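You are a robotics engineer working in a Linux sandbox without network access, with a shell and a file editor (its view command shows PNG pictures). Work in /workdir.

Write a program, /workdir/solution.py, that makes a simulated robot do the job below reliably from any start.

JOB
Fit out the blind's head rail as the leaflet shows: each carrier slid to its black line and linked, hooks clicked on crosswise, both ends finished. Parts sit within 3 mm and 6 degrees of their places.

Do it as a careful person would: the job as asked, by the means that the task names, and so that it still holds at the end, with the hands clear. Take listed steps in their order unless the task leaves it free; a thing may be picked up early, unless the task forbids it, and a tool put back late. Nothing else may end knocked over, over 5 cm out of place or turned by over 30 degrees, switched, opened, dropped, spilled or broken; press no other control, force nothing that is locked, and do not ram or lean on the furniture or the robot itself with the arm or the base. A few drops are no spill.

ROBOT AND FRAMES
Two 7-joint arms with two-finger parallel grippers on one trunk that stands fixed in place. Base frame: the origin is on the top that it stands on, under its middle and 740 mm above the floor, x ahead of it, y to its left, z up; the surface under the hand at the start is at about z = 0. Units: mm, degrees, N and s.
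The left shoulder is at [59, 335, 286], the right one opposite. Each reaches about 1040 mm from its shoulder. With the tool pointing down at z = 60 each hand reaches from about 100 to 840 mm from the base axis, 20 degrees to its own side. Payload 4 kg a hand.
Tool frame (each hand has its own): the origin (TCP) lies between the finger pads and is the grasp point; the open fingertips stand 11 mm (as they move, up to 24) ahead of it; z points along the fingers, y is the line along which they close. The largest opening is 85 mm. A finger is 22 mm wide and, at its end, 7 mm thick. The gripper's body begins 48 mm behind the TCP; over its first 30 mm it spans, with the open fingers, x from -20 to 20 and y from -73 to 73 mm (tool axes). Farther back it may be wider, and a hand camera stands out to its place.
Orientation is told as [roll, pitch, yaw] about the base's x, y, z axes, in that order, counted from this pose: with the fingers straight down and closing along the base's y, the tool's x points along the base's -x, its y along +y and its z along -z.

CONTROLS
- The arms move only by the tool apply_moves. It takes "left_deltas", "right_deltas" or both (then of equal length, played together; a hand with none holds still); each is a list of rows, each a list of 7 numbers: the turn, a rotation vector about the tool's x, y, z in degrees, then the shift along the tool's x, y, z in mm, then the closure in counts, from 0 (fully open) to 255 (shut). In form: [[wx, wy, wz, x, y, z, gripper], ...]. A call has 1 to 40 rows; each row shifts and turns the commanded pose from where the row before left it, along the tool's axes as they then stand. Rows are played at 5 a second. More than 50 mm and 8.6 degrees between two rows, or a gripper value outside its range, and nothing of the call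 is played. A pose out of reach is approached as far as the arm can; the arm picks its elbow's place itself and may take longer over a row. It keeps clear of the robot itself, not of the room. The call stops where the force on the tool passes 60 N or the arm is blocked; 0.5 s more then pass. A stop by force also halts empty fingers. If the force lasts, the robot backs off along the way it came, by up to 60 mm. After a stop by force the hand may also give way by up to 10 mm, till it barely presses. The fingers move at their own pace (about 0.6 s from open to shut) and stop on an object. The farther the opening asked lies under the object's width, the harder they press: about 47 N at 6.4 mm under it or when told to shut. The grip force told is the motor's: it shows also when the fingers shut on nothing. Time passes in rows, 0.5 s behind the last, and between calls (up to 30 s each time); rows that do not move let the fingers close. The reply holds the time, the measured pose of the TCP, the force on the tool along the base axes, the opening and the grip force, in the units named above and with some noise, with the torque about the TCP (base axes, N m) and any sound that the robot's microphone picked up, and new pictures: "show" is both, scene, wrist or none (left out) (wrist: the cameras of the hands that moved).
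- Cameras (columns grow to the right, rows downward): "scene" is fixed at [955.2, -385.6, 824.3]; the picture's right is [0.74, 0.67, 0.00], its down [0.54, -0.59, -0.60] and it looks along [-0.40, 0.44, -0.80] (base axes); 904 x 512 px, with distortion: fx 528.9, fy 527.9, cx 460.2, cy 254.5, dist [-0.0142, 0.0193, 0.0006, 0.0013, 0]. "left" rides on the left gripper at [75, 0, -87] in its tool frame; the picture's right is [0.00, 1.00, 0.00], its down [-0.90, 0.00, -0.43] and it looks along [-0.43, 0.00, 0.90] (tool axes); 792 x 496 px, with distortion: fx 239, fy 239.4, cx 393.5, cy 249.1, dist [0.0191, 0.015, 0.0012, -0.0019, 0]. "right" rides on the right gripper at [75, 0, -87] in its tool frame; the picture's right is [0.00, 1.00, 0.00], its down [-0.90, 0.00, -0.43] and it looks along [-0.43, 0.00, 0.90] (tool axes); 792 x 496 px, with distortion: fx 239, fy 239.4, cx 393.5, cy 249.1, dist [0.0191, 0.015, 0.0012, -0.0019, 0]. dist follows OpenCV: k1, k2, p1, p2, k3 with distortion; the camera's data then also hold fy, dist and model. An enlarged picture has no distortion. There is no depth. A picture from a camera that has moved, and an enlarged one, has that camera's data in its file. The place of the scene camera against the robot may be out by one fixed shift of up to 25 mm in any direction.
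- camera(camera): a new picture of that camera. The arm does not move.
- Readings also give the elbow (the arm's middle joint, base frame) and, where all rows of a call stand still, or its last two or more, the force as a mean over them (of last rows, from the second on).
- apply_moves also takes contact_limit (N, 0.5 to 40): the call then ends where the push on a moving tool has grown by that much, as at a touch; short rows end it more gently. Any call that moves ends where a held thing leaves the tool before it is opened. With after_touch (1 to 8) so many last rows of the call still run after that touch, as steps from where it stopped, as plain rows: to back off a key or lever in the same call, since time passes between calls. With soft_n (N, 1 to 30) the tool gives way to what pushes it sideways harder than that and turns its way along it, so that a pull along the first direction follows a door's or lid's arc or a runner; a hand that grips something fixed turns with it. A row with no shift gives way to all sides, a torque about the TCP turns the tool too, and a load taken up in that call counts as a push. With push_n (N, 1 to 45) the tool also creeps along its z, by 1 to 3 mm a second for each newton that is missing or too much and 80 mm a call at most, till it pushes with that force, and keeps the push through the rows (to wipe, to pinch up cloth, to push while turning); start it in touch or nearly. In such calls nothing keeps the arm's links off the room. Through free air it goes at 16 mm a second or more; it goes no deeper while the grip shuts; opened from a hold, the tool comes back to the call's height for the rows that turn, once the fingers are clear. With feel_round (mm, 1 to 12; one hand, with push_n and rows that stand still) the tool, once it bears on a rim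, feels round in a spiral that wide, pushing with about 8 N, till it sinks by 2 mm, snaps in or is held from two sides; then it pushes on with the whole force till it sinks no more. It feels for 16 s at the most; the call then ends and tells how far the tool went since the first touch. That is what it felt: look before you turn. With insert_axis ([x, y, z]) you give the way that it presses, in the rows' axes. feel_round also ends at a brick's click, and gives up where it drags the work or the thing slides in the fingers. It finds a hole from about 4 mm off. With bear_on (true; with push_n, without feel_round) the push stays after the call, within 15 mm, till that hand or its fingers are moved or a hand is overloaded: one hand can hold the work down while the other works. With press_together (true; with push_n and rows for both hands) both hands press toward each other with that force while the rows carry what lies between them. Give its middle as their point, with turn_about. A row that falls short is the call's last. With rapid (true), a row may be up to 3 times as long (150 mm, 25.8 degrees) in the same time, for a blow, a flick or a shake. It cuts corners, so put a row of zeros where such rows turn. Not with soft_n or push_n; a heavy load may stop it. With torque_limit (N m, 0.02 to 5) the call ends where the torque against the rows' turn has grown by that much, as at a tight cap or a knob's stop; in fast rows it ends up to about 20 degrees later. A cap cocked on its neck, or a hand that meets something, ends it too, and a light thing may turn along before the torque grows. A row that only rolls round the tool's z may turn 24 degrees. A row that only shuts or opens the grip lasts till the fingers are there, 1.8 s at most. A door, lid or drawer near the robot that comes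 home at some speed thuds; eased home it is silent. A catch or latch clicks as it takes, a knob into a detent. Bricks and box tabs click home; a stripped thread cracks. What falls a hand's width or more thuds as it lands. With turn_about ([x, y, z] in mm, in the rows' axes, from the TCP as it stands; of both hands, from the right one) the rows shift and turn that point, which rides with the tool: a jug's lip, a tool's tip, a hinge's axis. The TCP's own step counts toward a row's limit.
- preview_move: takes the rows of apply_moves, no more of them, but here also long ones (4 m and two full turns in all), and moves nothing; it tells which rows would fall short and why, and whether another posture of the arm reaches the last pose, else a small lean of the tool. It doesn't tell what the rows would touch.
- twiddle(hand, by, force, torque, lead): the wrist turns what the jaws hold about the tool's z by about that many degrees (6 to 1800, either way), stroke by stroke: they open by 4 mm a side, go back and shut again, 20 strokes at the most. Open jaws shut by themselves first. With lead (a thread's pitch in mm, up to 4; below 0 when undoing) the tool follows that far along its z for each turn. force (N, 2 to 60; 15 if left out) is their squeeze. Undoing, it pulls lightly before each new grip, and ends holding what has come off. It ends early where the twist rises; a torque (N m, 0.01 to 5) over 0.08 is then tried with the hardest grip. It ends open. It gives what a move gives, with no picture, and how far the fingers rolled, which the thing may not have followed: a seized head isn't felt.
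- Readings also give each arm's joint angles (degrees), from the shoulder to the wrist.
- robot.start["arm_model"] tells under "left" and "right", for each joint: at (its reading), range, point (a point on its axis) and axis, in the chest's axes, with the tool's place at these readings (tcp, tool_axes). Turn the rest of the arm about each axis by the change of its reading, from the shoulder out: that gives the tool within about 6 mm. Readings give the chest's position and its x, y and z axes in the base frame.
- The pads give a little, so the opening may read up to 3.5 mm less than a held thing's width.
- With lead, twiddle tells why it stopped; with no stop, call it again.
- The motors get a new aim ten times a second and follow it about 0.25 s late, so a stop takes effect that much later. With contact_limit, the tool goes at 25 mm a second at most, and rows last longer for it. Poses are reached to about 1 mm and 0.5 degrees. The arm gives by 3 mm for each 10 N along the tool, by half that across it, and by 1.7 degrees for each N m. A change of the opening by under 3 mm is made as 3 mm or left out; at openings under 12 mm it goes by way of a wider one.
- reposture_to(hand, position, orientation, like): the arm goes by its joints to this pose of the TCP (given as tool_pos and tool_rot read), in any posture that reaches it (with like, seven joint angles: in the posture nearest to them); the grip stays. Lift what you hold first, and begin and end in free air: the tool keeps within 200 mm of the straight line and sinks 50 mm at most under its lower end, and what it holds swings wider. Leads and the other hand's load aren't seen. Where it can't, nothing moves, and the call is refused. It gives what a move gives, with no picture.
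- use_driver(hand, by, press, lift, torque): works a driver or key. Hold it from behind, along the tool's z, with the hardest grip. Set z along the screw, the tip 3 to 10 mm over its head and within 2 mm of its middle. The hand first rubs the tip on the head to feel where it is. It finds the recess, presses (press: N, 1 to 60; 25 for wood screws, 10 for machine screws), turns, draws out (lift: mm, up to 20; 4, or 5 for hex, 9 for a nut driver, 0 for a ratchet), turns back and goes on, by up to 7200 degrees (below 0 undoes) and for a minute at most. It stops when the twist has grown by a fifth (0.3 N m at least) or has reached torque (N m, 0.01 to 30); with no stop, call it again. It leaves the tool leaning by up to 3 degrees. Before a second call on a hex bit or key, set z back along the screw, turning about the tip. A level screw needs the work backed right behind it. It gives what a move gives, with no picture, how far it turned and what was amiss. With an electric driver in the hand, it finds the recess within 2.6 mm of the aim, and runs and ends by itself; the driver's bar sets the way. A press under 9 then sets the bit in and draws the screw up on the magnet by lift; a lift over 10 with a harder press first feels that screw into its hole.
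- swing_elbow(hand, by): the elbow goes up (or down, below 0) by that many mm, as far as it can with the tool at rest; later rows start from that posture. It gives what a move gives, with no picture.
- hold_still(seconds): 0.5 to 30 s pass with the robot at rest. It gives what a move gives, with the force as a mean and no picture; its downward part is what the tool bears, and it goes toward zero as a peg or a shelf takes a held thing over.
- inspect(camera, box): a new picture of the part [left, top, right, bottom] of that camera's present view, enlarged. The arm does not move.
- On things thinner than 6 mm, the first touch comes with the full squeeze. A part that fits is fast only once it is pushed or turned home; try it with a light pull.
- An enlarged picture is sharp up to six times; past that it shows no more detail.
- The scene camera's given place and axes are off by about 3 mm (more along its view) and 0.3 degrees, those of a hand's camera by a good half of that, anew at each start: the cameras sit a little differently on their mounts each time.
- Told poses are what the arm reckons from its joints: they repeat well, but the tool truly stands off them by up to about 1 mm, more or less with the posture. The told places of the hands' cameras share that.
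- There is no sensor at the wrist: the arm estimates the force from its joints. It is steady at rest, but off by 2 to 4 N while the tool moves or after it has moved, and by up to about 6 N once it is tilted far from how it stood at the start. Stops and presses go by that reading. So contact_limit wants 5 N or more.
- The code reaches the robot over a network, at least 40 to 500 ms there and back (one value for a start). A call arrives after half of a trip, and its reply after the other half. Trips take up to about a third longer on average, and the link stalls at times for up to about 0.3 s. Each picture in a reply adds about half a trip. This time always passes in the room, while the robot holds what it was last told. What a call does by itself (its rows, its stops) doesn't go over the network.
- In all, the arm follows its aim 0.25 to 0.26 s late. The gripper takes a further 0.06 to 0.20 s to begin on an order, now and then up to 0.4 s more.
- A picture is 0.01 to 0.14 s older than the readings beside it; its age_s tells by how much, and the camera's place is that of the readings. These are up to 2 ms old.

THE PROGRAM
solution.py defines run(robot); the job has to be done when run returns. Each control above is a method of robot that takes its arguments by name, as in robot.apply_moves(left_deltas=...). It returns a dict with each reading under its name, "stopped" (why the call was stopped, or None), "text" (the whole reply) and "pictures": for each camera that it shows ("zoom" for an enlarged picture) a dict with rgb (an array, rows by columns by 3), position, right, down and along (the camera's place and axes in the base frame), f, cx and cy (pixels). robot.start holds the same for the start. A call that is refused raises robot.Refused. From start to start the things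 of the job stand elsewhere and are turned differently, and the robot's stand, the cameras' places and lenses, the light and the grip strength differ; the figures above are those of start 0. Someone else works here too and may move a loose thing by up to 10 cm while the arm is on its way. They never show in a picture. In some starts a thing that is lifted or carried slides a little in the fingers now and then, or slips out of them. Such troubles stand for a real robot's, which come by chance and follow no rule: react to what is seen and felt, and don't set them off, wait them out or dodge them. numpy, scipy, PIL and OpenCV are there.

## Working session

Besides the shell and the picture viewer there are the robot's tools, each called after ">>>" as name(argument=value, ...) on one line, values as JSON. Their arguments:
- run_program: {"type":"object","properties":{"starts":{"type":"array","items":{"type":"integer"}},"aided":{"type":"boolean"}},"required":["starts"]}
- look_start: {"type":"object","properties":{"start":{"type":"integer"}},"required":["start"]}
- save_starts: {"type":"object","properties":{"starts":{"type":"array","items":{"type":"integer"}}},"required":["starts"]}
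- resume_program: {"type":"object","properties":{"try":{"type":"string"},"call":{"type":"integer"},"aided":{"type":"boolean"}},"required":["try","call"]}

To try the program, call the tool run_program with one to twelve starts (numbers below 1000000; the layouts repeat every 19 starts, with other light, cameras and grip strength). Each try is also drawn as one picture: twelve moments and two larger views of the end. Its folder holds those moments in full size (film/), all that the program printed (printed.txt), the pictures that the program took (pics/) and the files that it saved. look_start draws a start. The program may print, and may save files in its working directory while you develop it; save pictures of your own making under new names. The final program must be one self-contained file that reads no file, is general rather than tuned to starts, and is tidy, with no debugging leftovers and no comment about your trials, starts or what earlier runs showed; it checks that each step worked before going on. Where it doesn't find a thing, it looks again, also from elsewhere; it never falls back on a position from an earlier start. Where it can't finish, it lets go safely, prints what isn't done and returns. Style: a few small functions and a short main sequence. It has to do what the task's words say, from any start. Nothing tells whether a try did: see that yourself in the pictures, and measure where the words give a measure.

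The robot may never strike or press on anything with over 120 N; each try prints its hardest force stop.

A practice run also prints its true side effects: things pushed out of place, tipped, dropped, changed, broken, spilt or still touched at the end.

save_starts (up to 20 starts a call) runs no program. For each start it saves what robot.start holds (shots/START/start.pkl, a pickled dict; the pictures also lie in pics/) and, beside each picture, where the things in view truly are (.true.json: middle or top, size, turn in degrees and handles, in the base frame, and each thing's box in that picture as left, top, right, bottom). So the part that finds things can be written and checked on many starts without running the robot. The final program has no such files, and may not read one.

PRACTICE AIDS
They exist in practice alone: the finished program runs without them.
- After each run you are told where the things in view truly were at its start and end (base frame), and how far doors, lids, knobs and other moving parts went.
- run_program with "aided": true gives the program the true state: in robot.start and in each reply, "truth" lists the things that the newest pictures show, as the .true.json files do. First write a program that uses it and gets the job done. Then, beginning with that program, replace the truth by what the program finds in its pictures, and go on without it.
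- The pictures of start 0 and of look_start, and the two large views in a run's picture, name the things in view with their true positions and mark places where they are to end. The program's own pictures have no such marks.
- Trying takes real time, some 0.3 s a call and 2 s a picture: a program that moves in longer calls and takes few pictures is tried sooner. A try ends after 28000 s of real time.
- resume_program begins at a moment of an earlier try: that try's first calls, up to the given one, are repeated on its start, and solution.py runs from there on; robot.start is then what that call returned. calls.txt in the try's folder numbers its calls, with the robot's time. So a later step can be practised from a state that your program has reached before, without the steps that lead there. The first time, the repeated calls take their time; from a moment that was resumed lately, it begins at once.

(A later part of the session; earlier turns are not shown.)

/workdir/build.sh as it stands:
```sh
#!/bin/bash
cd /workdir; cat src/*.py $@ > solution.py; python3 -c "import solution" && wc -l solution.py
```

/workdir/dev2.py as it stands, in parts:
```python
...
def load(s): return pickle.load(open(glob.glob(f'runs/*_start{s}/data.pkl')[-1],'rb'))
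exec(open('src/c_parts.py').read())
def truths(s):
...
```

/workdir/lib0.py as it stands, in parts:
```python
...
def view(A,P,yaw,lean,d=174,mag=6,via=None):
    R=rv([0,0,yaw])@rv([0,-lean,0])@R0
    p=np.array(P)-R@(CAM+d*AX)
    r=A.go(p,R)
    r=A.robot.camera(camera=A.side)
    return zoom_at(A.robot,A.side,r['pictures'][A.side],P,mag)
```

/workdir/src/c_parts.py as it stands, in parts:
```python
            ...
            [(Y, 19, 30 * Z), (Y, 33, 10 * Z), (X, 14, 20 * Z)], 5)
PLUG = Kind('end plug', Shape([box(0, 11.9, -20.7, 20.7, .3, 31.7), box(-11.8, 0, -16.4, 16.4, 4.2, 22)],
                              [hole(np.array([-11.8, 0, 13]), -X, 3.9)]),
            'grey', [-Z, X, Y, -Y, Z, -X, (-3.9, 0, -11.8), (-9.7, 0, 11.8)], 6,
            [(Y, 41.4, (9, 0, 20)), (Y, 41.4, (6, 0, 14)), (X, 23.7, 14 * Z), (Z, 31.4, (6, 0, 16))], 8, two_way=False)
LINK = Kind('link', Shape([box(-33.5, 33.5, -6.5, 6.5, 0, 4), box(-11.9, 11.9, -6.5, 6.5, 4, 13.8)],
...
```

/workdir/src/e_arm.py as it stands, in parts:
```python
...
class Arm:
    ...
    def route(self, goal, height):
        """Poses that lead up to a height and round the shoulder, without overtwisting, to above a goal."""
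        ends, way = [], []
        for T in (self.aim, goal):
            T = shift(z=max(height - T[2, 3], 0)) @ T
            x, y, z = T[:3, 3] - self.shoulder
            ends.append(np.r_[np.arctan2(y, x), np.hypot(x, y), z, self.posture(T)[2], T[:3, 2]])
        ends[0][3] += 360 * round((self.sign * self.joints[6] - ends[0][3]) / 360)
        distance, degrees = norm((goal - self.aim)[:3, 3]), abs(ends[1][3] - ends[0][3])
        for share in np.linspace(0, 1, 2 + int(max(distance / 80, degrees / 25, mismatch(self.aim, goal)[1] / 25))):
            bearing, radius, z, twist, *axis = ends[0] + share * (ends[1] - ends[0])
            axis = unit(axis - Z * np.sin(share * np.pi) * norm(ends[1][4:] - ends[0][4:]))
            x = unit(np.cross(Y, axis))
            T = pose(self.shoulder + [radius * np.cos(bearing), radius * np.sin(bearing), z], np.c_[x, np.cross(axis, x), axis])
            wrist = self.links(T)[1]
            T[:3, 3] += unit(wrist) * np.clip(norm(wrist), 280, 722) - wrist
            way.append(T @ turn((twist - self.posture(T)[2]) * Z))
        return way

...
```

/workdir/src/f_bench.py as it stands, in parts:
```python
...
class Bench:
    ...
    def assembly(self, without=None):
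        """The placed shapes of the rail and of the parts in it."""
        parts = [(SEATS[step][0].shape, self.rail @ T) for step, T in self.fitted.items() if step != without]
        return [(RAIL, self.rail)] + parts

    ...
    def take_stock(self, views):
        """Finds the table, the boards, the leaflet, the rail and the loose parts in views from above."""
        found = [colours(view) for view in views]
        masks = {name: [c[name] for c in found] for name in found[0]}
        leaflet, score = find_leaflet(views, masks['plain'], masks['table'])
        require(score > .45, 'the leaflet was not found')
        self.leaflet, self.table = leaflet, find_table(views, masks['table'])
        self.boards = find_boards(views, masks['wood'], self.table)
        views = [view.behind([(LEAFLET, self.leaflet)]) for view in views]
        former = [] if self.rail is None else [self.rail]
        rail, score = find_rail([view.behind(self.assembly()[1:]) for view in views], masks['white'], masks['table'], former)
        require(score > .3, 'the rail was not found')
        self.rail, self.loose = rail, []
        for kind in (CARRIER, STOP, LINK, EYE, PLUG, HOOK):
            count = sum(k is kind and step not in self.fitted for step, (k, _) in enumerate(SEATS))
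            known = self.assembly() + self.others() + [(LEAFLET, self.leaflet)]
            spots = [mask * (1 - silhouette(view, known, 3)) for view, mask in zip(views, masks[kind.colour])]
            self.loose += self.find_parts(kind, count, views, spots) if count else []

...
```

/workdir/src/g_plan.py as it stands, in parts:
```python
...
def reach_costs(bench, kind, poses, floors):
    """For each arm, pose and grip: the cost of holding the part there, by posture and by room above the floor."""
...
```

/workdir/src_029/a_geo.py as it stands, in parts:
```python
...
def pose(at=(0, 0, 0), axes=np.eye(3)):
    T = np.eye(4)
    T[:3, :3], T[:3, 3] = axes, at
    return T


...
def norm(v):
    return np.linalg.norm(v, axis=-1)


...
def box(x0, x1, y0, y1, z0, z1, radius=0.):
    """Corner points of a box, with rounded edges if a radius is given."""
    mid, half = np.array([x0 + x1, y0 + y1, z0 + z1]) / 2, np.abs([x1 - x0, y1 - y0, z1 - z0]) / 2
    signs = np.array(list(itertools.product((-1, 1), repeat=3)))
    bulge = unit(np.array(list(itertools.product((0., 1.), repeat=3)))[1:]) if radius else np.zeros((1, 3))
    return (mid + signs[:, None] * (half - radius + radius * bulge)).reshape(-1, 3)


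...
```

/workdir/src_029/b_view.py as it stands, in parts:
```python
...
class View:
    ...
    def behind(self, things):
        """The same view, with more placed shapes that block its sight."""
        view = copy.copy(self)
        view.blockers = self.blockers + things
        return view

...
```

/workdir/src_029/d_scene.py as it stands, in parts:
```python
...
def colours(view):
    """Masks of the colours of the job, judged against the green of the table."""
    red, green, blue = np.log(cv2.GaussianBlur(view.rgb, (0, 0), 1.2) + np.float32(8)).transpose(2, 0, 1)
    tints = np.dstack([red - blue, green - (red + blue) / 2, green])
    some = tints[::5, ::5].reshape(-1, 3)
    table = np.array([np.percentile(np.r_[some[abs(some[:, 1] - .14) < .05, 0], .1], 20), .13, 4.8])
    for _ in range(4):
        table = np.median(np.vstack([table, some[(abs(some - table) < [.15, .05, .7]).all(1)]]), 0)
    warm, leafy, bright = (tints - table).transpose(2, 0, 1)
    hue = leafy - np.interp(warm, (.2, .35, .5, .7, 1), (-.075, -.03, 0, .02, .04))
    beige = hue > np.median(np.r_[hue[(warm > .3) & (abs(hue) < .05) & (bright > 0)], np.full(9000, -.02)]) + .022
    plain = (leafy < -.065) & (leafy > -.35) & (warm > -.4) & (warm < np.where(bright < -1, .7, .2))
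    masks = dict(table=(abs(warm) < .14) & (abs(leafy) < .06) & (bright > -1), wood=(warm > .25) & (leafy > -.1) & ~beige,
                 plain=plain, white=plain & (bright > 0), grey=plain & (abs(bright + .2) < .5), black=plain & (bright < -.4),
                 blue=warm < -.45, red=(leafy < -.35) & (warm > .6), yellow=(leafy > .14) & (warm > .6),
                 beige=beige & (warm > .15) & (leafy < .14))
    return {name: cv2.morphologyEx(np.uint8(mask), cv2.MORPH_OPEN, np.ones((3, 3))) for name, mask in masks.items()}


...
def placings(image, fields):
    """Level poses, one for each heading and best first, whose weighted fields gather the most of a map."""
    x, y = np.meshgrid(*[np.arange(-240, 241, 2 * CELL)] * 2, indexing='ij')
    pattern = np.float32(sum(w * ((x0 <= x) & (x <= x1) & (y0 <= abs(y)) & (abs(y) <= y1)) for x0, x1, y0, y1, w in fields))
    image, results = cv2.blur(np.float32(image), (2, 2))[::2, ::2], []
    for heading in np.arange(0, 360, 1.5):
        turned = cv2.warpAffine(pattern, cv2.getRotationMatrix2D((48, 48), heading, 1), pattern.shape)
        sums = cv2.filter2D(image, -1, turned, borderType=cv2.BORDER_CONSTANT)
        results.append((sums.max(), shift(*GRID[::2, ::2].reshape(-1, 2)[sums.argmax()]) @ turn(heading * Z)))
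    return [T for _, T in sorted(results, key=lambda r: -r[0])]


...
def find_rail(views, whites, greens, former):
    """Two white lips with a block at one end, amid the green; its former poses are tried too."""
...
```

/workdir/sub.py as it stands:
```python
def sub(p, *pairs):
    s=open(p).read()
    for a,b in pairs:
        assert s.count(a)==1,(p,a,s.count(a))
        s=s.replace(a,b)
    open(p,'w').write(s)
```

```bash
cd /workdir; cat src/g_plan.py src/h_moves.py
```

```text
# ---------------------------------------------------------------- choosing grips

SPARE = 9.
Grip = collections.namedtuple('Grip', 'T width cost')
Move = collections.namedtuple('Move', 'cost part arm grip goal final')


@functools.cache
def grips(kind):
    """The ways to hold a part, as tool poses in its axes; the first two are those that it is fitted with."""
    found = []
    for rank, (axis, width, middle) in enumerate(kind.handles):
        places = [(0, kind.depth, 0)] * (rank == 0)
        for tilt, depth, aside in places + list(itertools.product(range(0, 360, 15), (2.5, 5, 9), (0, -6, 6))):
            z = turn(tilt * axis)[:3, :3] @ (X if axis[2] else -Z)
            T = pose(middle, np.c_[np.cross(axis, z), axis, z]) @ shift(aside, 0, depth - tip_length(width))
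            if all(gap(hand(round(width + spare), False), T, kind.shape, np.eye(4)) > .7 for spare in (3, SPARE)):
                cost = .12 * rank + 4 / depth - .15 + abs(aside) / 25 if found else 0
                found += [Grip(T, width, cost), Grip(T @ turn(180 * Z), width, cost)]
    return found


@functools.cache
def extremes(kind):
    """The corners of the hand in the part's axes, for each grip."""
    return np.array([np.insert(moved(g.T, hand(round(g.width)).corners), 3, 1, axis=1) for g in grips(kind)])


def reach_costs(bench, kind, poses, floors):
    """For each arm, pose and grip: the cost of holding the part there, by posture and by room above the floor."""
    rows, which = np.unique((poses[:, 2] - np.outer(floors, (0, 0, 0, 1))).round(2), axis=0, return_inverse=True)
    lowest = (extremes(kind) @ rows.T).min(1).T[which.ravel()]
    n, g = np.nonzero(lowest > 1.3)
    tools = np.float32(poses)[n] @ np.float32([grip.T for grip in grips(kind)])[g]
    costs = np.full((2, *lowest.shape), np.inf, np.float32)
    for cost, arm in zip(costs, bench.arms):
        cost[n, g] = .6 * arm.strain(tools) + 2 * (1 + tools[:, 2, 2]) ** 2 + .3 * np.maximum(3 - lowest[n, g], 0)
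    return costs


def hand_gaps(things, tool, width):
    """How near the open hand comes to each thing on its way in to a tool pose."""
    shape = hand(round(width + SPARE))
    return np.array([min(gap(shape, tool @ shift(z=-back), *thing) for back in (0, 15, 30)) for thing in things])


def crowding(bench, arm, part, tool, width):
    """The cost of the hand's nearness to the other things at a tool pose."""
    things = bench.others(part) + bench.assembly() + [(shape, shift(z=-1) @ T) for shape, T in bench.boards]
    least = min(hand_gaps(things, tool, width).min(), bench.headroom(arm, [tool]))
    return .4 * max(4 - least, 0) + (least < .8) * (12 - 4 * least)


def plan(bench, parts, goals=()):
    """The first move on the cheapest way of one of the parts to a goal, or without goals to a free place.

    The way may lead over free places, where the part is taken anew, by either arm or by another grip."""
    kind = parts[0].kind
    spots = bench.spots(kind, parts[0] if len(parts) == 1 else None)
    lying, holds, first = kind.lying(30, kind.steady), grips(kind), len(parts) + len(goals)
    poses = np.array([p.T for p in parts] + list(goals) + [shift(*at) @ T for at, _ in spots for T in lying])
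    near = np.mean([p.middle for p in parts], 0)
    tolls = np.r_[np.zeros(first), np.repeat([2.5 + norm(at - near) / 600 - room / 110 for at, room in spots], len(lying))]
    costs = reach_costs(bench, kind, poses, np.r_[np.zeros(first), np.repeat([at[2] for at, _ in spots], len(lying))])
    costs[:, len(parts):first, 2:] = np.inf
    for n, g in itertools.product(range(len(parts), first), (0, 1)):
        if kind in SLIDERS and (poses[n] @ holds[g].T)[:3, 0] @ bench.rail[:3, 0] > 0:
            costs[:, n, g] = np.inf
    grip_costs = np.float32([g.cost for g in holds] + bench.whim(len(holds)))
    switch = np.array([.8 * (arm is not bench.busy) for arm in bench.arms])
    ends = np.full(len(poses), np.inf, np.float32)
    ends[len(parts):first] = 0
    if not len(goals):
        ends[first:] = tolls[first:] + 1.5 * (poses[first:, 2, 2] < .99)
    checked = set()
    while True:
        values = ends.copy()
        for _ in range(4 if len(goals) else 1):
            onward = (costs + values[:, None]).min(1) + grip_costs
            reached = values.copy()
            values[first:] = np.minimum(values, (costs + onward[:, None]).min((0, 2)) + tolls)[first:]
        totals = costs[:, :len(parts)] + onward[:, None] + switch[:, None, None]
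        a, p, g = np.unravel_index(totals.argmin(), totals.shape)
        if np.isinf(totals.min()):
            return None
        n = (costs[a, :, g] + reached).argmin()
        b, h = np.unravel_index((costs[:, n] + onward).argmin(), onward.shape)
        new = {(a, p, g), (a, n, g), *[(b, n, h)] * bool(n >= first and len(goals))} - checked
        if not new:
            return Move(totals.min(), parts[p], bench.arms[a], holds[g], poses[n], n < first)
        checked |= new
        for a, n, g in new:
            arm, tool = bench.arms[a], poses[n] @ holds[g].T
            if len(parts) <= n < first:
                costs[a, n, g] += max(-bench.headroom(arm, [tool]), 0)
            else:
                costs[a, n, g] += crowding(bench, arm, parts[p], tool, holds[g].width)


# ---------------------------------------------------------------- moving and looking

FLAT = 9, 9, .3, .01, .01, .01


def cruise(bench, arm, goal, height):
    """Goes to a pose by the lowest way, from a height up, that clears the leaflet."""
    ways = [arm.route(goal, z) for z in np.linspace(height, ALOFT, 5)]
    way = ways[-1] if bench.leaflet is None else max(ways, key=lambda way: min(bench.headroom(arm, way), 0))
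    arm.go(*way, goal)


def travel(bench, arm, goal):
    """Takes an arm over all things to a pose, once the other has made way; the last way down is slow."""
    if arm is not bench.busy:
        park(bench)
        bench.busy = arm
    height = CRUISE + 32 * bool(arm.load)
    above = shift(z=max(height - goal[2, 3], 0)) @ goal
    if abs(arm.joints[2]) > 75:
        arm.unwind()
    try:
        cruise(bench, arm, above, height)
    except OutOfReach:
        arm.unwind()
        cruise(bench, arm, above, height)
    if goal[2, 3] < height:
        arm.creep(goal)


def park(bench):
    arm = bench.busy
    travel(bench, arm, upright_tool(PARKED * [1, arm.sign, 1], 180 + 50 * arm.sign))


def easiest(bench, options):
    """Which of the options (arm, tool poses, extra cost) is best to reach."""
    costs = [extra + arm.strain(np.array(tools)).mean() + .2 * max(-bench.headroom(arm, tools), 0)
             + .8 * (arm is not bench.busy) for arm, tools, extra in options]
    require(np.isfinite(min(costs)), 'a place is out of reach')
    return np.argmin(costs + bench.whim(len(costs)) / 2)


def survey(bench):
    """Looks over the whole table; after a setback, from other places."""
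    aside = np.random.default_rng(bench.setbacks).uniform(-1, 1, 2) * (15, 60) * bool(bench.setbacks)
    views = []
    for arm in bench.arms:
        for x in (590, 305):
            travel(bench, arm, upright_tool([x + aside[0], (220 + aside[1]) * arm.sign, ALOFT], 180))
            if not arm.calibrated:
                arm.calibrate()
            arm.set_fingers(85.2)
            views += [arm.photo(box(x - 180, x + 235, y0 * arm.sign, y1 * arm.sign, 0, 0))
                      for y0, y1 in ((80, 560), (-330, 50))]
        arm.unwind()
        require(arm.calibrated, f'the {arm.side} camera did not find its fingers')
    bench.take_stock(views)


def recognise(bench, part, views, thorough):
    """The pose and score of a loose part in close views; if need be, it is tried every way up."""
    shape = part.kind.shape
    tried = functools.partial(identify, shape, views=views, grain=1., reaches=(3, 2, 1.2, .7, .4), breadth=8)

    def likeliest():
        return best((part.kind.settled(T), score * (not bench.sunk(shape, T))) for T, score in results)

    results = [fit(shape, part.T, views), *tried(bench.resting(part.kind, part.middle), spans=(18, 18, 6))]
    results += [fit(shape, shift(z=z) @ best(results)[0], views) for z in (-6, -3, 3, 6)]
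    if thorough and likeliest()[1] < .58:
        turns = Rotation.random(800, random_state=bench.setbacks).as_matrix()
        results += tried([pose(part.middle, R) @ shift(*-shape.middle) for R in turns], spans=(16, 16, 16))
    return likeliest()


def look_closely(bench, part, taker=None):
    """Finds just how a part and its neighbours lie, from two sides; if it can, with the arm that will take it."""
    pair = [upright_tool([30, 55 * s, 105]) for s in SIDES]
    options = [(arm, [shift(*part.middle) @ turn(yaw * Z) @ turn(lean * Y) @ T for T in pair],
                abs(lean) / 15 + 20 * (taker not in (None, arm)))
               for arm in bench.arms for yaw in range(0, 360, 30) for lean in (0, -20, 20)]
    arm, tools, _ = options[easiest(bench, options)]
    views = []
    for tool in sorted(tools, key=lambda T: mismatch(T, arm.T)[0]):
        travel(bench, arm, tool)
        views.append(arm.photo(part.middle + box(-55, 55, -55, 55, 0, 0)).behind([(RAIL, bench.rail)]))
    T, score = recognise(bench, part, views, True)
    require(score > .42, f'the {part.kind.name} is not where it was')
    part.T = T
    part.seen_by |= {arm, taker}
    for other in bench.loose:
        if other is not part and norm(other.middle - part.middle) < 65:
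            T, score = recognise(bench, other, views, False)
            other.T = T if score > .5 and gap(other.kind.shape, T, part.kind.shape, part.T) > -2 else other.T


def track_rail(bench, view):
    """Sets the rail's pose right by its edges and black lines in a close view; it may have been pushed along."""
    view = view.behind([(shape, T) for shape, T in bench.assembly()[1:] if shape is not PLUG.shape])
    slack = 20, 20, .01, .01, .01, 1
    rail, _ = best(fit(RAIL, bench.rail @ shift(y=y), [view], (3, 2, 1.2, .7), slack) for y in range(-12, 13, 4))
    near, far = (locate(RAIL.across(), [rail @ shift(x) for x in np.arange(*span, .5)], [view], (0, 0, 0), .5, 5,
                        reaches=(1, .6), slack=(9, *[.01] * 5)) for span in ((-18, 18), (-58, -18)))
    rail, score = best([near, (far[0], far[1] - .25)])
    require(score > .25, 'the lines on the rail do not show')
    rail, score = fit(RAIL, rail, [view], (1.2, .7, .4), slack)
    require(score > .4, 'the rail is not where it was')
    bench.rail = rail


def track_part(bench, view, step, span, slack=(9, .3, .1, .01, .01, .01)):
    """The pose in the rail of a fitted part that is sought so far along it in a close view, or None."""
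    shape, view = SEATS[step][0].shape, view.behind(bench.assembly(step))
    poses = [bench.rail @ shift(x) @ bench.fitted[step] for x in np.arange(-span, span, .8)]
    top = shape.points[shape.points[:, 2] > shape.middle[2]]
    shown = np.array([view.shows(moved(T, top)).mean() for T in poses])
    poses = list(itertools.compress(poses, shown >= .4 * shown.max()))
    T, score = locate(shape, poses, [view], (0, 0, 0), .6, 20, reaches=(1.8, 1.2, .7, .4), slack=slack)
    return inv(bench.rail) @ T if score > (.36 if shape is PLUG.shape else .42) else None


def track_load(arm, view):
    """Sets the grasp right; the part may have slid or swung between the pads."""
    (shape, T), axes = arm.held, abs(arm.grasp[:3, :3])
    T, score = fit(shape, T, [view], slack=np.r_[axes @ (.8, .5, .5), axes @ (.3, .5, .3)])
    swung = [arm.T @ shift(z=z) @ turn(a * Y, 20 * Z) @ inv(arm.grasp) for a in range(-24, 25, 6) for z in (0, 4)]
    slid = locate(shape, swung, [view], (8, 8, 0), .7, slack=np.r_[axes @ (5, .5, 5), axes @ (.3, 9, .3)])
    T, score = best([(T, score + .08), slid])
    require(score > .4 and all(mismatch(inv(T) @ arm.T, arm.grasp) < (7, 12)), 'the part sits askew in the fingers')
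    arm.grasp = inv(T) @ arm.T
```

```bash
cd /workdir; cat src/i_steps.py; cat dbg.py; cat tp.py
```

```text
# ---------------------------------------------------------------- taking parts

def pick_up(bench, move):
    arm, tool = move.arm, move.part.T @ move.grip.T
    arm.set_fingers(move.grip.width + SPARE)
    travel(bench, arm, tool @ shift(z=-30))
    arm.creep(tool)
    close_on(move)
    arm.grasp = move.grip.T


def close_on(move):
    arm, width = move.arm, move.grip.width
    arm.set_fingers(0)
    arm.load = move
    if not .5 * width - 1 < arm.width < width + 2.5:
        let_go(arm)
        raise Trouble(f'the {move.part.kind.name} did not come between the fingers')


def let_go(arm):
    """Opens a little and draws the fingers back."""
    arm.set_fingers(min(max(arm.width, arm.load.grip.width) + SPARE, 85))
    arm.load = None
    arm.go(arm.aim @ shift(z=-8), arm.aim @ shift(z=-30), step=12)


def set_down(bench, move, place):
    """Sets the held part on the table or a board."""
    arm, tool = move.arm, place @ move.grip.T
    travel(bench, arm, shift(z=22) @ tool)
    arm.touch(shift(z=-.4) @ tool)
    move.part.T = place
    let_go(arm)


def prepare(bench, parts, goals=()):
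    """Plans a move and looks at its part, until the plan rests on a close look."""
    for part in parts:
        part.seen_by.clear()
    while True:
        move = plan(bench, parts, goals)
        if move is None:
            unseen = [part for part in parts if not part.seen_by]
            require(unseen, f'no way was found to take the {parts[0].kind.name}')
            look_closely(bench, unseen[0])
        elif move.arm in move.part.seen_by:
            return move
        else:
            look_closely(bench, move.part, move.arm)


def in_the_way(bench, move):
    """The loose parts that the hand would run into on a move's way in."""
    others = [part for part in bench.loose if part is not move.part]
    gaps = hand_gaps(bench.others(move.part), move.part.T @ move.grip.T, move.grip.width)
    return [part for part, room in zip(others, gaps) if room < 0]


def fetch(bench, kind, place):
    """Takes a part so that it can be brought to a place in the rail's axes; first clears the way to the rail."""
    for _ in range(10):
        strays = [part for part in bench.loose if gap(LANE, bench.rail, part.kind.shape, part.T) < 0]
        parts = [part for part in strays or bench.loose if part.kind is kind]
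        require(parts or strays, f'no {kind.name} was found')
        goals = [bench.rail @ place @ twin for twin in kind.twins]
        move = prepare(bench, parts, goals) if parts and len(strays) < 2 else prepare(bench, strays[:1])
        for blocker in in_the_way(bench, move)[:1]:
            move = min(move, prepare(bench, [blocker]), key=lambda m: len(in_the_way(bench, m)))
        pick_up(bench, move)
        if move.final:
            move.arm.grasp = inv(bench.rail @ place) @ move.goal @ move.grip.T
            return move.arm
        set_down(bench, move, move.goal)
    raise Trouble(f'the {kind.name} could not be taken')


def hand_over(bench, arm, step, T):
    """Leaves the held part in the rail."""
    bench.loose.remove(arm.load.part)
    bench.fitted[step] = T
    let_go(arm)


# ---------------------------------------------------------------- carriers, stop and plug

MOUTH = box(LENGTH - 62, LENGTH + 40, -30, 30, 15, 45)


def stand_up(bench, arm, x):
    """Stands the load on the table in line with the rail and takes it anew, so that it is truly upright."""
    tool = bench.rail @ shift(x) @ arm.grasp
    arm.touch(tool)
    arm.set_fingers(arm.load.grip.width + SPARE)
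    if mismatch(tool, arm.T)[0] > 1:
        arm.creep(tool)
    close_on(arm.load)
    arm.grasp = shift(z=(arm.T - tool)[2, 3]) @ arm.grasp


def look_at_mouth(bench, arm):
    """Finds the rail's open end and the upright load; returns how far along the rail the load is."""
    view = arm.photo(moved(bench.rail, MOUTH))
    track_rail(bench, view.behind([arm.held]))
    shape, T = arm.held
    T, score = locate(shape, [T], [view.behind(bench.assembly())], (6, 6, 0), .7, slack=FLAT)
    if score > .4:
        arm.grasp = shift(*(inv(T) @ arm.T - arm.grasp)[:2, 3]) @ arm.grasp
    return (inv(bench.rail) @ arm.held[1])[0, 3]


def guide_in(bench, arm, flush, end, height):
    """Tries the load in the open end, where its nose is flush at some x; goes on unless the rail gives way."""
    arm.creep(bench.rail @ shift(flush + 16, 0, height) @ arm.grasp)
    look_at_mouth(bench, arm)
    for goal in (flush - 11, end, end):
        arm.move(bench.rail @ shift(goal, 0, height) @ arm.grasp, contact_limit=14)
        x = look_at_mouth(bench, arm)
        if x < end + 4 or x > flush - 5:
            break
    return x < end + 4


def slide_in(bench, step):
    """Brings a carrier, the stop or the plug to the rail's open end and guides it in."""
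    kind, seat = SEATS[step]
    flush = LENGTH - kind.shape.corners[:, 0].min()
    arm = fetch(bench, kind, shift(flush + 16))
    travel(bench, arm, bench.rail @ shift(flush + 16, 0, 25) @ arm.grasp)
    track_rail(bench, arm.photo(moved(bench.rail, MOUTH)).behind([arm.held]))
    try:
        for rise in (.6, .3, .9, .6):
            stand_up(bench, arm, flush + 16)
            if guide_in(bench, arm, flush, max(flush - 36, seat[0, 3] + (kind is PLUG)), seat[2, 3] + rise):
                return
            arm.creep(bench.rail @ shift(flush + 16, 0, seat[2, 3] + rise) @ arm.grasp)
        raise Trouble(f'the {kind.name} does not go into the rail')
    finally:
        x = (inv(bench.rail) @ arm.T @ inv(arm.grasp))[0, 3]
        if arm.load and x < flush - 2:
            hand_over(bench, arm, step, shift(x, 0, seat[2, 3]))


def find_slider(bench, arm, step):
    """How far along the rail a part in it is; the latest, if missed twice, counts as loose again."""
    for span in (8, 62):
        region = box(-52 - span, 47 + span, -28, 28, 20, 50)
        view = arm.photo(moved(bench.rail @ shift(bench.fitted[step][0, 3]), region))
        track_rail(bench, view)
        T = track_part(bench, view, step, span)
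        if T is not None:
            bench.fitted[step][0, 3] = T[0, 3]
            return T[0, 3]
    if step in bench.missed and step == max(bench.fitted):
        del bench.fitted[step]
    bench.missed ^= {step}
    raise Trouble(f'the {SEATS[step][0].name} is not where it was put')


def push_home(bench, step):
    """Pushes a part along the rail to its place with the shut fingers, a stretch at a time."""
    kind, seat = SEATS[step]
    reach, goal, x = kind.shape.corners[:, 0].max() + 11, seat[0, 3], bench.fitted[step][0, 3]

    def pusher(at, lean, rise=0.):
        tip = shift(at + reach, 0, (6 if kind is PLUG else 22 + abs(lean) / 4) + rise)
        return bench.rail @ tip @ turn(lean * X) @ upright_tool(tip_length(0) * Z)

    options = list(itertools.product(bench.arms, (0, -12, 12)))
    arm, lean = options[easiest(bench, [(a, [pusher(x, b), pusher(goal, b)], abs(b) / 5) for a, b in options])]
    travel(bench, arm, pusher(x + 6, lean, 40))
    arm.set_fingers(0)
    for pushes in range(12):
        x = find_slider(bench, arm, step)
        if x < goal + (pushes - 1 if kind is PLUG else 1.2):
            break
        end = max(x - 56, goal + 4) if x > goal + 12 else goal - (kind is PLUG)
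        if arm.T[2, 3] > pusher(x, lean, 5)[2, 3]:
            arm.creep(pusher(x + 6, lean, 40), pusher(x + 6, lean))
        arm.move(pusher(x + 6, lean), pusher(end, lean), contact_limit=15)
        bench.fitted[step][0, 3] = min(x, end + (inv(bench.rail) @ (arm.T - pusher(end, lean)))[0, 3])
    arm.go(*(bench.rail @ shift(5, 0, z) @ inv(bench.rail) @ arm.aim for z in (0, 25)))
    require(x < goal + 2.5, f'the {kind.name} is not at its place')


def put_in(bench, step):
    if step not in bench.fitted:
        slide_in(bench, step)
    push_home(bench, step)


def true_up(bench, step):
    """Looks at a part once more; if it has crept along the rail, takes it from above and shifts it back."""
    if SEATS[step][0] is PLUG:
        return push_home(bench, step)
    top = max(other for other in bench.fitted if SEATS[other][1][0, 3] == SEATS[step][1][0, 3])
    kind, seat = SEATS[top]
    options = list(itertools.product(bench.arms, grips(kind)[:2]))
    arm, grip = options[easiest(bench, [(a, [bench.rail @ seat @ g.T], 0) for a, g in options])]

    def holder(off, rise=0.):
        return bench.rail @ shift(off, 0, rise) @ seat @ grip.T

    travel(bench, arm, holder(0, 32))
    arm.set_fingers(grip.width + SPARE)
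    for _ in range(5):
        off = find_slider(bench, arm, top) - seat[0, 3]
        if abs(off) < 1.3:
            return
        arm.creep(holder(off, 32), holder(off))
        arm.set_fingers(0)
        arm.move(holder(0), contact_limit=12)
        bench.fitted[step][0, 3] = bench.fitted[top][0, 3] = seat[0, 3]
        arm.set_fingers(grip.width + SPARE)
        arm.go(holder(0, 32), step=12)
    require(abs(off) < 2.4, f'the {SEATS[step][0].name} does not stay at its place')


# ---------------------------------------------------------------- links, hooks and eye

def press_home(arm, tool, snaps):
    """Presses straight down from a tool pose: lightly, or ever harder till a snap; returns whether the load is home."""
    aim = shift(z=-1) @ tool
    for _ in range(15 if snaps else 1):
        aim = shift(*arm.force[:2] / 4, -3) @ aim
        if arm.snapped or norm(arm.force) > 52 or arm.move(aim, step=4):
            break
    height = (arm.T - tool)[2, 3]
    arm.move(shift(z=height - .5) @ tool, step=4)
    return arm.snapped if snaps else height < 1.7


def pins(bench, view, step):
    """Where a link, a hook or the eye has to go; a hook goes to where its carrier truly stands."""
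    kind, seat = SEATS[step]
    if kind is not HOOK:
        return seat
    carrier = track_part(bench, view, abs(LINES - seat[0, 3]).argmin(), 8)
    require(carrier is not None, 'a carrier is not at its line')
    return shift(*carrier[:2, 3], seat[2, 3])


def put_on(bench, step):
    """Sets a link, a hook or the eye onto its pins and presses it home."""
    if step in bench.fitted:
        return
    kind, seat = SEATS[step]
    arm = fetch(bench, kind, seat)
    region = moved(bench.rail @ seat, box(-48, 48, -28, 28, -20, 55))
    travel(bench, arm, bench.rail @ seat @ shift(z=32) @ arm.grasp)
    for aside in ((0, 0), (0, 0), (0, 1.3), (0, -1.3), (1.3, 0), (-1.3, 0)):
        view = arm.photo(region)
        track_load(arm, view)
        track_rail(bench, view.behind([arm.held]))
        place = pins(bench, view.behind([arm.held]), step)
        tool, arm.snapped = bench.rail @ shift(*aside) @ place @ arm.grasp, False
        arm.creep(shift(z=17) @ tool)
        if arm.touch(shift(z=1) @ tool) < 3.6 and press_home(arm, tool, kind is not LINK):
            hand_over(bench, arm, step, place.copy())
            if kind is LINK:
                check_link(bench, arm.photo(region), step)
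            return
        arm.go(shift(z=32) @ tool, step=10)
    raise Trouble(f'the {kind.name} does not go onto its pin')


def check_link(bench, view, step):
    """Makes sure that a link stayed on its pins."""
    track_rail(bench, view)
    T = track_part(bench, view, step, 5, (9, 9, .5, 2, 2, 9))
    if T is None or any(mismatch(T, SEATS[step][1]) > (3, 6)):
        del bench.fitted[step]
        raise Trouble('the link did not stay on its pins')


# ---------------------------------------------------------------- the job

def make_safe(bench):
    """Puts back what the hand still holds."""
    if bench.busy.load:
        set_down(bench, bench.busy.load, bench.busy.load.part.T)


def persist(bench, action, step, tries):
    """Does one step, with a new look over the table after each setback; returns whether it worked."""
    for bench.tries in range(tries):
        try:
            if bench.unsure:
                make_safe(bench)
                survey(bench)
                bench.unsure = False
            action(bench, step)
            return True
        except (Trouble, bench.busy.robot.Refused) as trouble:
            print(f'Part {step + 1} ({SEATS[step][0].name}): {trouble}.')
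            bench.setbacks, bench.unsure = bench.setbacks + 1, True
    return False


def run(robot):
    bench, doubts = Bench(robot), []
    stages = [(put_in, range(7), [5, 4, 3, 2, 1, 0]), (put_on, range(7, 17), [6, 5, 4, 3, 2, 1, 0, 7, 8, 9, 10])]
    for action, steps, checks in stages:
        if not all(persist(bench, action, step, 9) for step in steps):
            break
        doubts = [step for step in checks if not persist(bench, true_up, step, 3)]
    for action in (make_safe, park):
        with contextlib.suppress(Trouble, robot.Refused):
            action(bench)
    undone = [f'{kind.name} (part {step + 1})' for step, (kind, _) in enumerate(SEATS)
              if step not in bench.fitted or step in doubts]
    print('Not done or not sure: ' + ', '.join(undone) if undone else 'The head rail is fitted out.')


# ======== debugging (dev builds only)
import time as _time, os as _os, pickle as _pickle, traceback as _tb
np.set_printoptions(precision=1, suppress=True, linewidth=200)
_log = open('log.txt', 'w'); _n = [0]; _calls = [0]; _depth = [0]; _B = [None]; _text = ['']
def L(*a): print(f'[{_calls[0]}]', *a, file=_log, flush=True)
def rel(A, B): return np.r_[(inv(A) @ B)[:3, 3], turn_between(A, B)]
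_names = {id(k.shape): k.name.split()[-1] for k in (CARRIER, STOP, PLUG, LINK, HOOK, EYE)}; _names[id(RAIL)] = 'rail'
def _save(tag, views, items):
    ims = []
    for view in views:
        im = (255 * (view.rgb / 255.) ** .7).astype(np.uint8)
        for shape, T in items:
            for u in view.edges(shape, T)[1]: cv2.circle(im, (int(u[0] * 16), int(u[1] * 16)), 16, (0, 255, 255), -1, cv2.LINE_AA, 4)
        ims.append(cv2.resize(im, (792, 496)))
    _n[0] += 1
    cv2.imwrite(f'v{_n[0]:03d}_{_calls[0]}_{tag}.jpg', np.hstack(ims)[..., ::-1], [cv2.IMWRITE_JPEG_QUALITY, 85])
def _wrap(name, after):
    f = globals()[name]
    def g(*a, **k):
        _depth[0] += 1
        try: r = f(*a, **k)
        finally: _depth[0] -= 1
        if not _depth[0]: after(r, *a, **k)
        return r
    globals()[name] = g
def _fitlog(r, shape, T, views, *a, **k):
    if shape is RAIL and a and a[0][0] == 3: return
    if shape.corners is RAIL.corners and shape is not RAIL: return L('    lines', round(r[1], 2), round((inv(_B[0].rail) @ r[0])[0, 3], 1))
    T0 = T[len(T) // 2] if isinstance(T, list) else T
    if shape is RAIL: T0 = _B[0].rail
    L('    fit', _names.get(id(shape)), round(r[1], 2), rel(T0, r[0]), *(['in rail', (inv(_B[0].rail) @ r[0])[:3, 3]] if _B[0] and shape is not RAIL and id(shape) in _names else []))
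    if id(shape) in _names and len(views) == 1: _save(_names[id(shape)], views, [(shape, r[0])])
_wrap('fit', _fitlog); _wrap('locate', _fitlog); _wrap('identify', lambda *a, **k: 0)
def _reclog(r, bench, part, views, thorough):
    L('    seen' if thorough else '      neighbour', part.kind.name, round(r[1], 2), moved(r[0], part.kind.shape.middle), 'was', part.middle, 'tilt', round(angle(r[0][:3, 2], Z)), 'low', round(moved(r[0], part.kind.shape.corners)[:, 2].min(), 1))
    if thorough: _save('look', views, [(part.kind.shape, r[0])])
_wrap('recognise', _reclog)
_stock = Bench.take_stock
def _take_stock(self, views):
    _depth[0] += 1; _B[0] = self
    try: _stock(self, views)
    finally:
        _depth[0] -= 1
        _pickle.dump(dict(survey=[dict(jpg=cv2.imencode('.jpg', v.rgb, [cv2.IMWRITE_JPEG_QUALITY, 97])[1], pose=v.pose, f=v.f, centre=v.centre) for v in views]), open(f'survey{_calls[0]}.pkl', 'wb'))
    L('stock', self.rail[:2, 3], [(p.kind.name.split()[-1][:2], *map(int, p.middle)) for p in self.loose])
Bench.take_stock = _take_stock
_move = Arm.move
def _m(self, *way, **o):
    r = _move(self, *way, **o)
    heard = [l[:90] for l in _text[0].split('\n') if 'heard' in l or 'out of reach' in l]
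    L('        ', self.side[0], self.T[:3, 3], 'e', (self.T - way[-1])[:3, 3], round(mismatch(self.T, way[-1])[1], 1), 'F', self.force, 'w', self.width, 'p', np.round(self.posture(self.T)).astype(int), f'J{np.round(self.joints).astype(int)}' if abs(self.joints[2]) > 60 else '', *heard, ('STOP ' + r.split('): ')[-1][:44]) if r else '')
    return r
Arm.move = _m
_ph = Arm.photo
def _p(self, *a, **k):
    v = _ph(self, *a, **k)
    with open('poses.txt', 'a') as f: print(_calls[0], self.side, self.width, *self.T.ravel(), *v.pose.ravel(), file=f)
    return v
Arm.photo = _p
_sf = Arm.set_fingers
def _s(self, o): _sf(self, o); L('         fingers', round(o, 1), self.width, self.force)
Arm.set_fingers = _s
_plan = plan
def plan(bench, parts, goals=()):
    t = _time.process_time(); m = _plan(bench, parts, goals)
    if m: L('  plan', m.part.kind.name, m.part.middle, m.arm.side, 'cost', round(float(m.cost), 1), 'w', m.grip.width, 'tilt', round(angle((m.part.T @ m.grip.T)[:3, 2], -Z)), '->', 'FINAL' if m.final else m.goal[:3, 3], round(angle((m.goal @ m.grip.T)[:3, 2], -Z)), 'crowd', round(crowding(bench, m.arm, m.part, m.part.T @ m.grip.T, m.grip.width), 1), f'{_time.process_time() - t:.1f}s')
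    else: L('  no plan')
    return m
def _announce(name):
    f = globals()[name]
    def g(bench, *a):
        L(name.upper(), *[x for x in a if isinstance(x, int)])
        if name in ('put_in', 'put_on', 'true_up', 'survey'): _pickle.dump(_state(bench), open(f'state{_calls[0]}.pkl', 'wb'))
        try: return f(bench, *a)
        except Trouble as e: (name in ('put_in', 'put_on', 'true_up', 'survey', 'make_safe')) and L('TROUBLE', name, e); raise
    globals()[name] = g
def _state(b):
    return dict(rail=b.rail, leaflet=b.leaflet, table=None if b.table is None else np.uint8(np.minimum(b.table, 255)), boards=[(s.solids, T) for s, T in b.boards], loose=[(p.kind.name, p.T) for p in b.loose], fitted=dict(b.fitted), busy=b.arms.index(b.busy), setbacks=b.setbacks,
                arms=[{k: v for k, v in a.__dict__.items() if k not in ('robot', 'load', 'lens', 'text')} for a in b.arms])
for _x in ('put_in', 'put_on', 'true_up', 'survey', 'push_home', 'make_safe', 'stand_up', 'check_link', 'hand_over'): _announce(_x)
class _Counted:
    def __init__(self, robot): self._r = robot
    def __getattr__(self, name):
        v = getattr(self._r, name)
        if name in ('start', 'Refused'): return v
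        def g(**k):
            _calls[0] += 1; r = v(**k); _text[0] = r['text']
            if name == 'reposture_to': L('UNWIND')
            return r
        return g
_run = _main = run
def run(robot):
    try: _run(_Counted(robot))
    except Exception: L(_tb.format_exc()); print(_tb.format_exc()[-600:])
from rp import *
import re
cases=[]
for run in sorted(glob.glob('runs/029*')+glob.glob('runs/032*')):
    run=run[5:]; P={int(l.split()[0]):l.split()[1] for l in open(f'runs/{run}/poses.txt')}; mode=None;k=0
    for l in open(f'runs/{run}/log.txt'):
        if 'PUSH_HOME 6' in l: mode,k=1,0
        m=re.match(r'\[(\d+)\]\s+fit plug ',l)
        if m and mode:
            k+=1
            if k>2: continue
            call=int(m.group(1)); b=state(run,call)
            if 6 not in b.fitted and k==1: continue
            b.fitted[6]=SEATS[6][1].copy(); v=zoom(run,call,b.arms[P[call]=='right'])
            try: track_rail(b,v)
            except Trouble as e: print(run,call,e); continue
            cases.append((run,call,k,v.behind(b.assembly(6)),b.rail))
            v.tensors.clear(); v.maps.clear()
def model(r,x1=11.9,w=20.7,top=31.7): return Shape([box(0,x1,-w,w,.3,top,r), box(-11.8,0,-16.4,16.4,4.2,22)])
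for name,shape in [('now',PLUG.shape),('r.8',model(.8,12,21,32)),('r1.3',model(1.3,12,21,32)),('r1.3b',model(1.3))]:
    out=[]
    for run,call,k,v,rail in cases:
        T,s=best(fit(shape,rail@shift(430+x),[v],(1.8,1.2,.7,.4),(9,.3,.1,.01,.01,.01)) for x in np.arange(-4,4.1,.8))
        out.append(((inv(rail)@T)[0,3]-430,s))
    out=np.array(out); K=np.array([c[2] for c in cases])
    print(name,'high',np.sort(out[K==1,0]).round(1).tolist(),'\n  low',np.sort(out[K==2,0]).round(1).tolist(),'score',np.percentile(out[:,1],(0,10,50)))
```

```bash
cd /workdir; cat sub.py; cat tc.py; cat t6.py | head -40; grep -h -B1 -A1 "fingers 0 4[01]" runs/032*/log.txt | grep "fingers 0" | head -20
```

```text
def sub(p, *pairs):
    s=open(p).read()
    for a,b in pairs:
        assert s.count(a)==1,(p,a,s.count(a))
        s=s.replace(a,b)
    open(p,'w').write(s)
from rp import *
b=bench_of(59); b.loose=[]
for step in map(int,sys.argv[1:]):
    kind,seat=SEATS[step]
    if kind in SLIDERS: seat=shift(LENGTH+16-kind.shape.corners[:,0].min())
    goals=[b.rail@seat@t for t in kind.twins]
    for i,rest in enumerate(kind.rests):
        out=[]
        for tw in kind.twins:
            p=Part(kind,kind.settled(shift(520,-430,0)@turn(20*Z)@rest@tw)); b.loose=[p]; chain=''
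            for k in range(6):
                m=plan(b,[p],goals)
                if m is None: chain+='NONE'; break
                tool=p.T@m.grip.T
                chain+=f'{m.cost:.0f}/w{m.grip.width:.0f}/t{angle(tool[:3,2],-Z):.0f}-{angle((m.goal@m.grip.T)[:3,2],-Z):.0f} '
                if m.final: break
                p.T=m.goal
            out.append(chain)
        print(kind.name,i,' | '.join(out),flush=True)
from off import *
ims=[]
for s in map(int,sys.argv[2:]):
    t0=time.time(); b=bench_of(s,True)
    bad=[]
    for t in truths(s)[1:]:
        e=min(norm(p.middle-t['centre']) for p in b.loose if p.kind.name.split()[-1] in t['name'])
        if e>7: bad.append((t['name'][-5:],round(e)))
    print(s,round(time.time()-t0),len(b.loose),moved(b.rail,[215,0,22])-truths(s)[0]['centre'],[(x.corners.max(0)[:2]*2).round() for x,T in b.boards],bad)
    ims.append(cv2.resize(draw(b,b.spots(CARRIER)),None,fx=.6,fy=.6,interpolation=cv2.INTER_AREA))
grid(ims,4,sys.argv[1])
[411]          fingers 0 41.9 [-0.2  0.2  1.8]
[426]          fingers 0 41.9 [-0.4 -0.2  0.9]
[432]          fingers 0 41.9 [-0.5  1.  -0.1]
```

```bash
cd /workdir; awk 'length>120{print FILENAME": "FNR": "length}' src/*.py; ls runs | tail -20; cat rp.py
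```

```text
src/d_scene.py: 21: 122
src/d_scene.py: 22: 125
src/d_scene.py: 48: 124
src/e_arm.py: 97: 128
src/f_bench.py: 58: 125
src/g_plan.py: 65: 123
027_start150
028_start136
029_start155
029_start156
029_start157
029_start158
029_start159
029_start160
029_start161
029_start162
030_start160
031_start150
032_start163
032_start164
032_start165
032_start166
032_start167
032_start170
032_start171
032_start173
from off import *
def state(run,n=None):
    fs=sorted(glob.glob(f'runs/{run}/state*.pkl'),key=lambda f:int(f.split('state')[-1][:-4])); fs=[f for f in fs if n is None or int(f.split('state')[-1][:-4])<=n]
    d=pickle.load(open(fs[-1],'rb')); s=int(run.split('start')[1]); r=Rb(); r.start=pickle.load(open(f'shots/{s%19}/start.pkl','rb')); b=Bench(r)
    b.rail,b.leaflet,b.table,b.fitted,b.setbacks=d['rail'],d['leaflet'],np.float32(d['table']),d['fitted'],d['setbacks']
    b.boards=[(Shape(x,step=4),T) for x,T in d['boards']]; b.loose=[Part(KINDS[k],T) for k,T in d['loose']]; b.busy=b.arms[d['busy']]
    for a,x in zip(b.arms,d['arms']): a.__dict__.update(x)
    return b
def surveyed(run,n): return [mkview(x) for x in pickle.load(open(f'runs/{run}/survey{n}.pkl','rb'))['survey']]
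def zoom(run,call,arm):
    calls=[int(l.split()[0]) for l in open(f'runs/{run}/calls.txt') if 'inspect' in l]
    files=sorted(glob.glob(f'runs/{run}/pics/*_zoom.json'),key=lambda f:int(os.path.basename(f).split('_')[0]))
    f=files[calls.index(call)-len(calls)]; j=json.load(open(f)); j['rgb']=np.array(Image.open(f[:-4]+'png').convert('RGB'))
    w=[l.split() for l in open(f'runs/{run}/poses.txt') if l.startswith(f'{call} ')][0]; assert w[1]==arm.side
    arm.width=float(w[2]); arm.T,P=np.array(w[3:],float).reshape(2,4,4)
    return View(j,P).behind([(hand(round(arm.width),False),arm.T)])
```

```bash
cd /workdir; cp -r src src_032b; python3 tc.py 6 > before.txt 2>&1; python3 - <<'E'
from sub import sub
sub('src/c_parts.py',
 ("box(0, 11.9, -20.7, 20.7, .3, 31.7), box(-11.8","box(0, 12, -21, 21, .3, 32, 1.3), box(-11.8"),
 ("[(Y, 41.4, (9, 0, 20)), (Y, 41.4, (6, 0, 14)), (X, 23.7, 14 * Z), (Z, 31.4, (6, 0, 16))]","[(Y, 42, (9, 0, 20)), (Y, 42, (6, 0, 14)), (X, 23.8, 14 * Z), (Z, 31.7, (6, 0, 16))]"))
sub('src/d_scene.py',
 ("""    masks = dict(table=(abs(warm) < .14) & (abs(leafy) < .06) & (bright > -1), wood=(warm > .25) & (leafy > -.1) & ~beige,
                 plain=plain, white=plain & (bright > 0), grey=plain & (abs(bright + .2) < .5), black=plain & (bright < -.4),
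                 blue=warm < -.45, red=(leafy < -.35) & (warm > .6), yellow=(leafy > .14) & (warm > .6),
                 beige=beige & (warm > .15) & (leafy < .14))
""","""    masks = dict(table=(abs(warm) < .14) & (abs(leafy) < .06) & (bright > -1), plain=plain, white=plain & (bright > 0),
                 grey=plain & (abs(bright + .2) < .5), black=plain & (bright < -.4), blue=warm < -.45,
                 red=(leafy < -.35) & (warm > .6), yellow=(leafy > .14) & (warm > .6),
                 wood=(warm > .25) & (leafy > -.1) & ~beige, beige=beige & (warm > .15) & (leafy < .14))
"""),
 ("""    pattern = np.float32(sum(w * ((x0 <= x) & (x <= x1) & (y0 <= abs(y)) & (abs(y) <= y1)) for x0, x1, y0, y1, w in fields))
""","""    pattern = np.float32(sum(weight * ((x0 <= x) & (x <= x1) & (y0 <= abs(y)) & (abs(y) <= y1))
                             for x0, x1, y0, y1, weight in fields))
"""))
sub('src/e_arm.py',
 ("""            T = pose(self.shoulder + [radius * np.cos(bearing), radius * np.sin(bearing), z], np.c_[x, np.cross(axis, x), axis])
""","""            at = self.shoulder + [radius * np.cos(bearing), radius * np.sin(bearing), z]
            T = pose(at, np.c_[x, np.cross(axis, x), axis])
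"""))
sub('src/f_bench.py',
 ("""        rail, score = find_rail([view.behind(self.assembly()[1:]) for view in views], masks['white'], masks['table'], former)
""","""        fitted = self.assembly()[1:]
        rail, score = find_rail([view.behind(fitted) for view in views], masks['white'], masks['table'], former)
"""))
sub('src/g_plan.py',
 ("""    tolls = np.r_[np.zeros(first), np.repeat([2.5 + norm(at - near) / 600 - room / 110 for at, room in spots], len(lying))]
    costs = reach_costs(bench, kind, poses, np.r_[np.zeros(first), np.repeat([at[2] for at, _ in spots], len(lying))])
""","""    tolls, floors = np.array([(0, 0)] * first + [(2.5 + norm(at - near) / 600 - room / 110, at[2])
                                                 for at, room in spots for _ in lying], float).T
    costs = reach_costs(bench, kind, poses, floors)
"""))
E
./build.sh; awk 'length>120{print FILENAME": "FNR": "length}' src/*.py; python3 tc.py 6 > after.txt 2>&1; cat before.txt after.txt
```

```text
1384 solution.py
end plug 0 4/w41/t0-0 
end plug 1 10/w41/t15-15 7/w41/t60-30 3/w41/t0-0 
end plug 2 5/w24/t45-45 3/w41/t0-0 
end plug 3 5/w24/t45-45 3/w41/t0-0 
end plug 4 8/w41/t30-60 5/w41/t45-45 3/w41/t0-0 
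end plug 5 7/w41/t15-15 5/w41/t45-45 3/w41/t0-0 
end plug 6 4/w41/t12-30 3/w41/t0-0 
end plug 7 8/w41/t6-45 5/w41/t45-45 3/w41/t0-0 
end plug 0 4/w42/t0-0 
end plug 1 10/w42/t15-15 7/w42/t60-30 3/w42/t0-0 
end plug 2 5/w24/t45-45 3/w42/t0-0 
end plug 3 5/w24/t45-45 3/w42/t0-0 
end plug 4 8/w42/t30-60 5/w42/t45-45 3/w42/t0-0 
end plug 5 7/w42/t15-15 5/w42/t45-45 3/w42/t0-0 
end plug 6 4/w42/t12-30 3/w42/t0-0 
end plug 7 8/w42/t6-45 5/w42/t45-45 3/w42/t0-0 
```

```bash
cd /workdir; ls pics start0/pics | head -40; ls -t *.png *.jpg 2>/dev/null | head; ls runs | head -12; (time python3 t6.py /tmp/t6.png 57 58 59 60 61 62 63 64 65 66 67 68 69 70 71 72 73 74 75) 2>&1 | cut -c1-160
```

```text
pics:

start0/pics:
000_left.json
000_left.png
000_right.json
000_right.png
000_scene.json
000_scene.png
002_start5
003_start5
004_start5
005_start5
006_start7
007_start5
008_start5
009_start19
009_start22
009_start26
009_start29
010_start5
57 15 17 [ 0.34  0.45 -0.02] [array([292., 172.]), array([173., 290.])] []
58 16 17 [-0.89 -1.86 -0.  ] [array([292., 174.]), array([291., 174.])] []
59 15 17 [-1.1  -0.31 -0.01] [array([289., 169.]), array([289., 172.])] []
60 19 17 [ 1.51  0.72 -0.  ] [array([294., 174.]), array([179., 294.])] []
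61 18 17 [-0.57 -0.95  0.  ] [array([290., 172.]), array([289., 171.])] []
62 15 17 [-0.76 -0.57  0.  ] [array([174., 291.]), array([306., 174.])] []
63 16 17 [-0.08  1.13  0.  ] [array([293., 174.]), array([171., 289.])] [(' link', 8)]
64 14 17 [-2.11 -0.86  0.01] [array([289., 172.]), array([292., 183.])] []
65 17 17 [-0.4  -0.54 -0.02] [array([171., 291.]), array([292., 174.])] []
66 16 17 [-0.49  0.14  0.  ] [array([289., 174.]), array([289., 172.])] []
67 15 17 [-0.48 -0.12  0.01] [array([292., 172.]), array([174., 289.])] [('rrier', 15), (' plug', 9)]
68 15 17 [-1.69 -0.79 -0.03] [array([289., 169.]), array([302., 174.])] []
69 19 17 [-0.18 -3.04  0.01] [array([292., 174.]), array([173., 302.])] []
70 15 17 [-0.01 -1.22  0.  ] [array([289., 172.]), array([292., 172.])] []
71 16 17 [ 0.16 -0.31 -0.  ] [array([289., 169.]), array([289., 172.])] []
72 16 17 [-0.77  0.2   0.  ] [array([291., 173.]), array([292., 174.])] []
73 16 17 [-1.14 -0.96 -0.01] [array([175., 295.]), array([289., 169.])] []
74 16 17 [-0.44 -0.28  0.  ] [array([174., 289.]), array([295., 174.])] [('rrier', 13)]
75 16 17 [-0.05 -0.4   0.  ] [array([292., 172.]), array([174., 292.])] [(' link', 8)]

real	5m4.773s
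user	5m2.705s
sys	0m7.910s
```

```bash
cd /workdir; ./build.sh; grep -c "debugging" solution.py; grep -n "open(\|pickle\|truth" solution.py; grep -n "PLUG = " -A4 solution.py; ls runs/002_start5 runs/002_start5/pics | head -40
```

```text
1384 solution.py
0
407:PLUG = Kind('end plug', Shape([box(0, 12, -21, 21, .3, 32, 1.3), box(-11.8, 0, -16.4, 16.4, 4.2, 22)],
408-                              [hole(np.array([-11.8, 0, 13]), -X, 3.9)]),
409-            'grey', [-Z, X, Y, -Y, Z, -X, (-3.9, 0, -11.8), (-9.7, 0, 11.8)], 6,
410-            [(Y, 42, (9, 0, 20)), (Y, 42, (6, 0, 14)), (X, 23.8, 14 * Z), (Z, 31.7, (6, 0, 16))], 8, two_way=False)
411-LINK = Kind('link', Shape([box(-33.5, 33.5, -6.5, 6.5, 0, 4), box(-11.9, 11.9, -6.5, 6.5, 4, 13.8)],
runs/002_start5:
calls.txt
film
film.png
pics
printed.txt
solution.py

runs/002_start5/pics:
000_left.json
000_left.png
000_right.json
000_right.png
000_scene.json
000_scene.png
001_zoom.json
001_zoom.png
002_zoom.json
002_zoom.png
```

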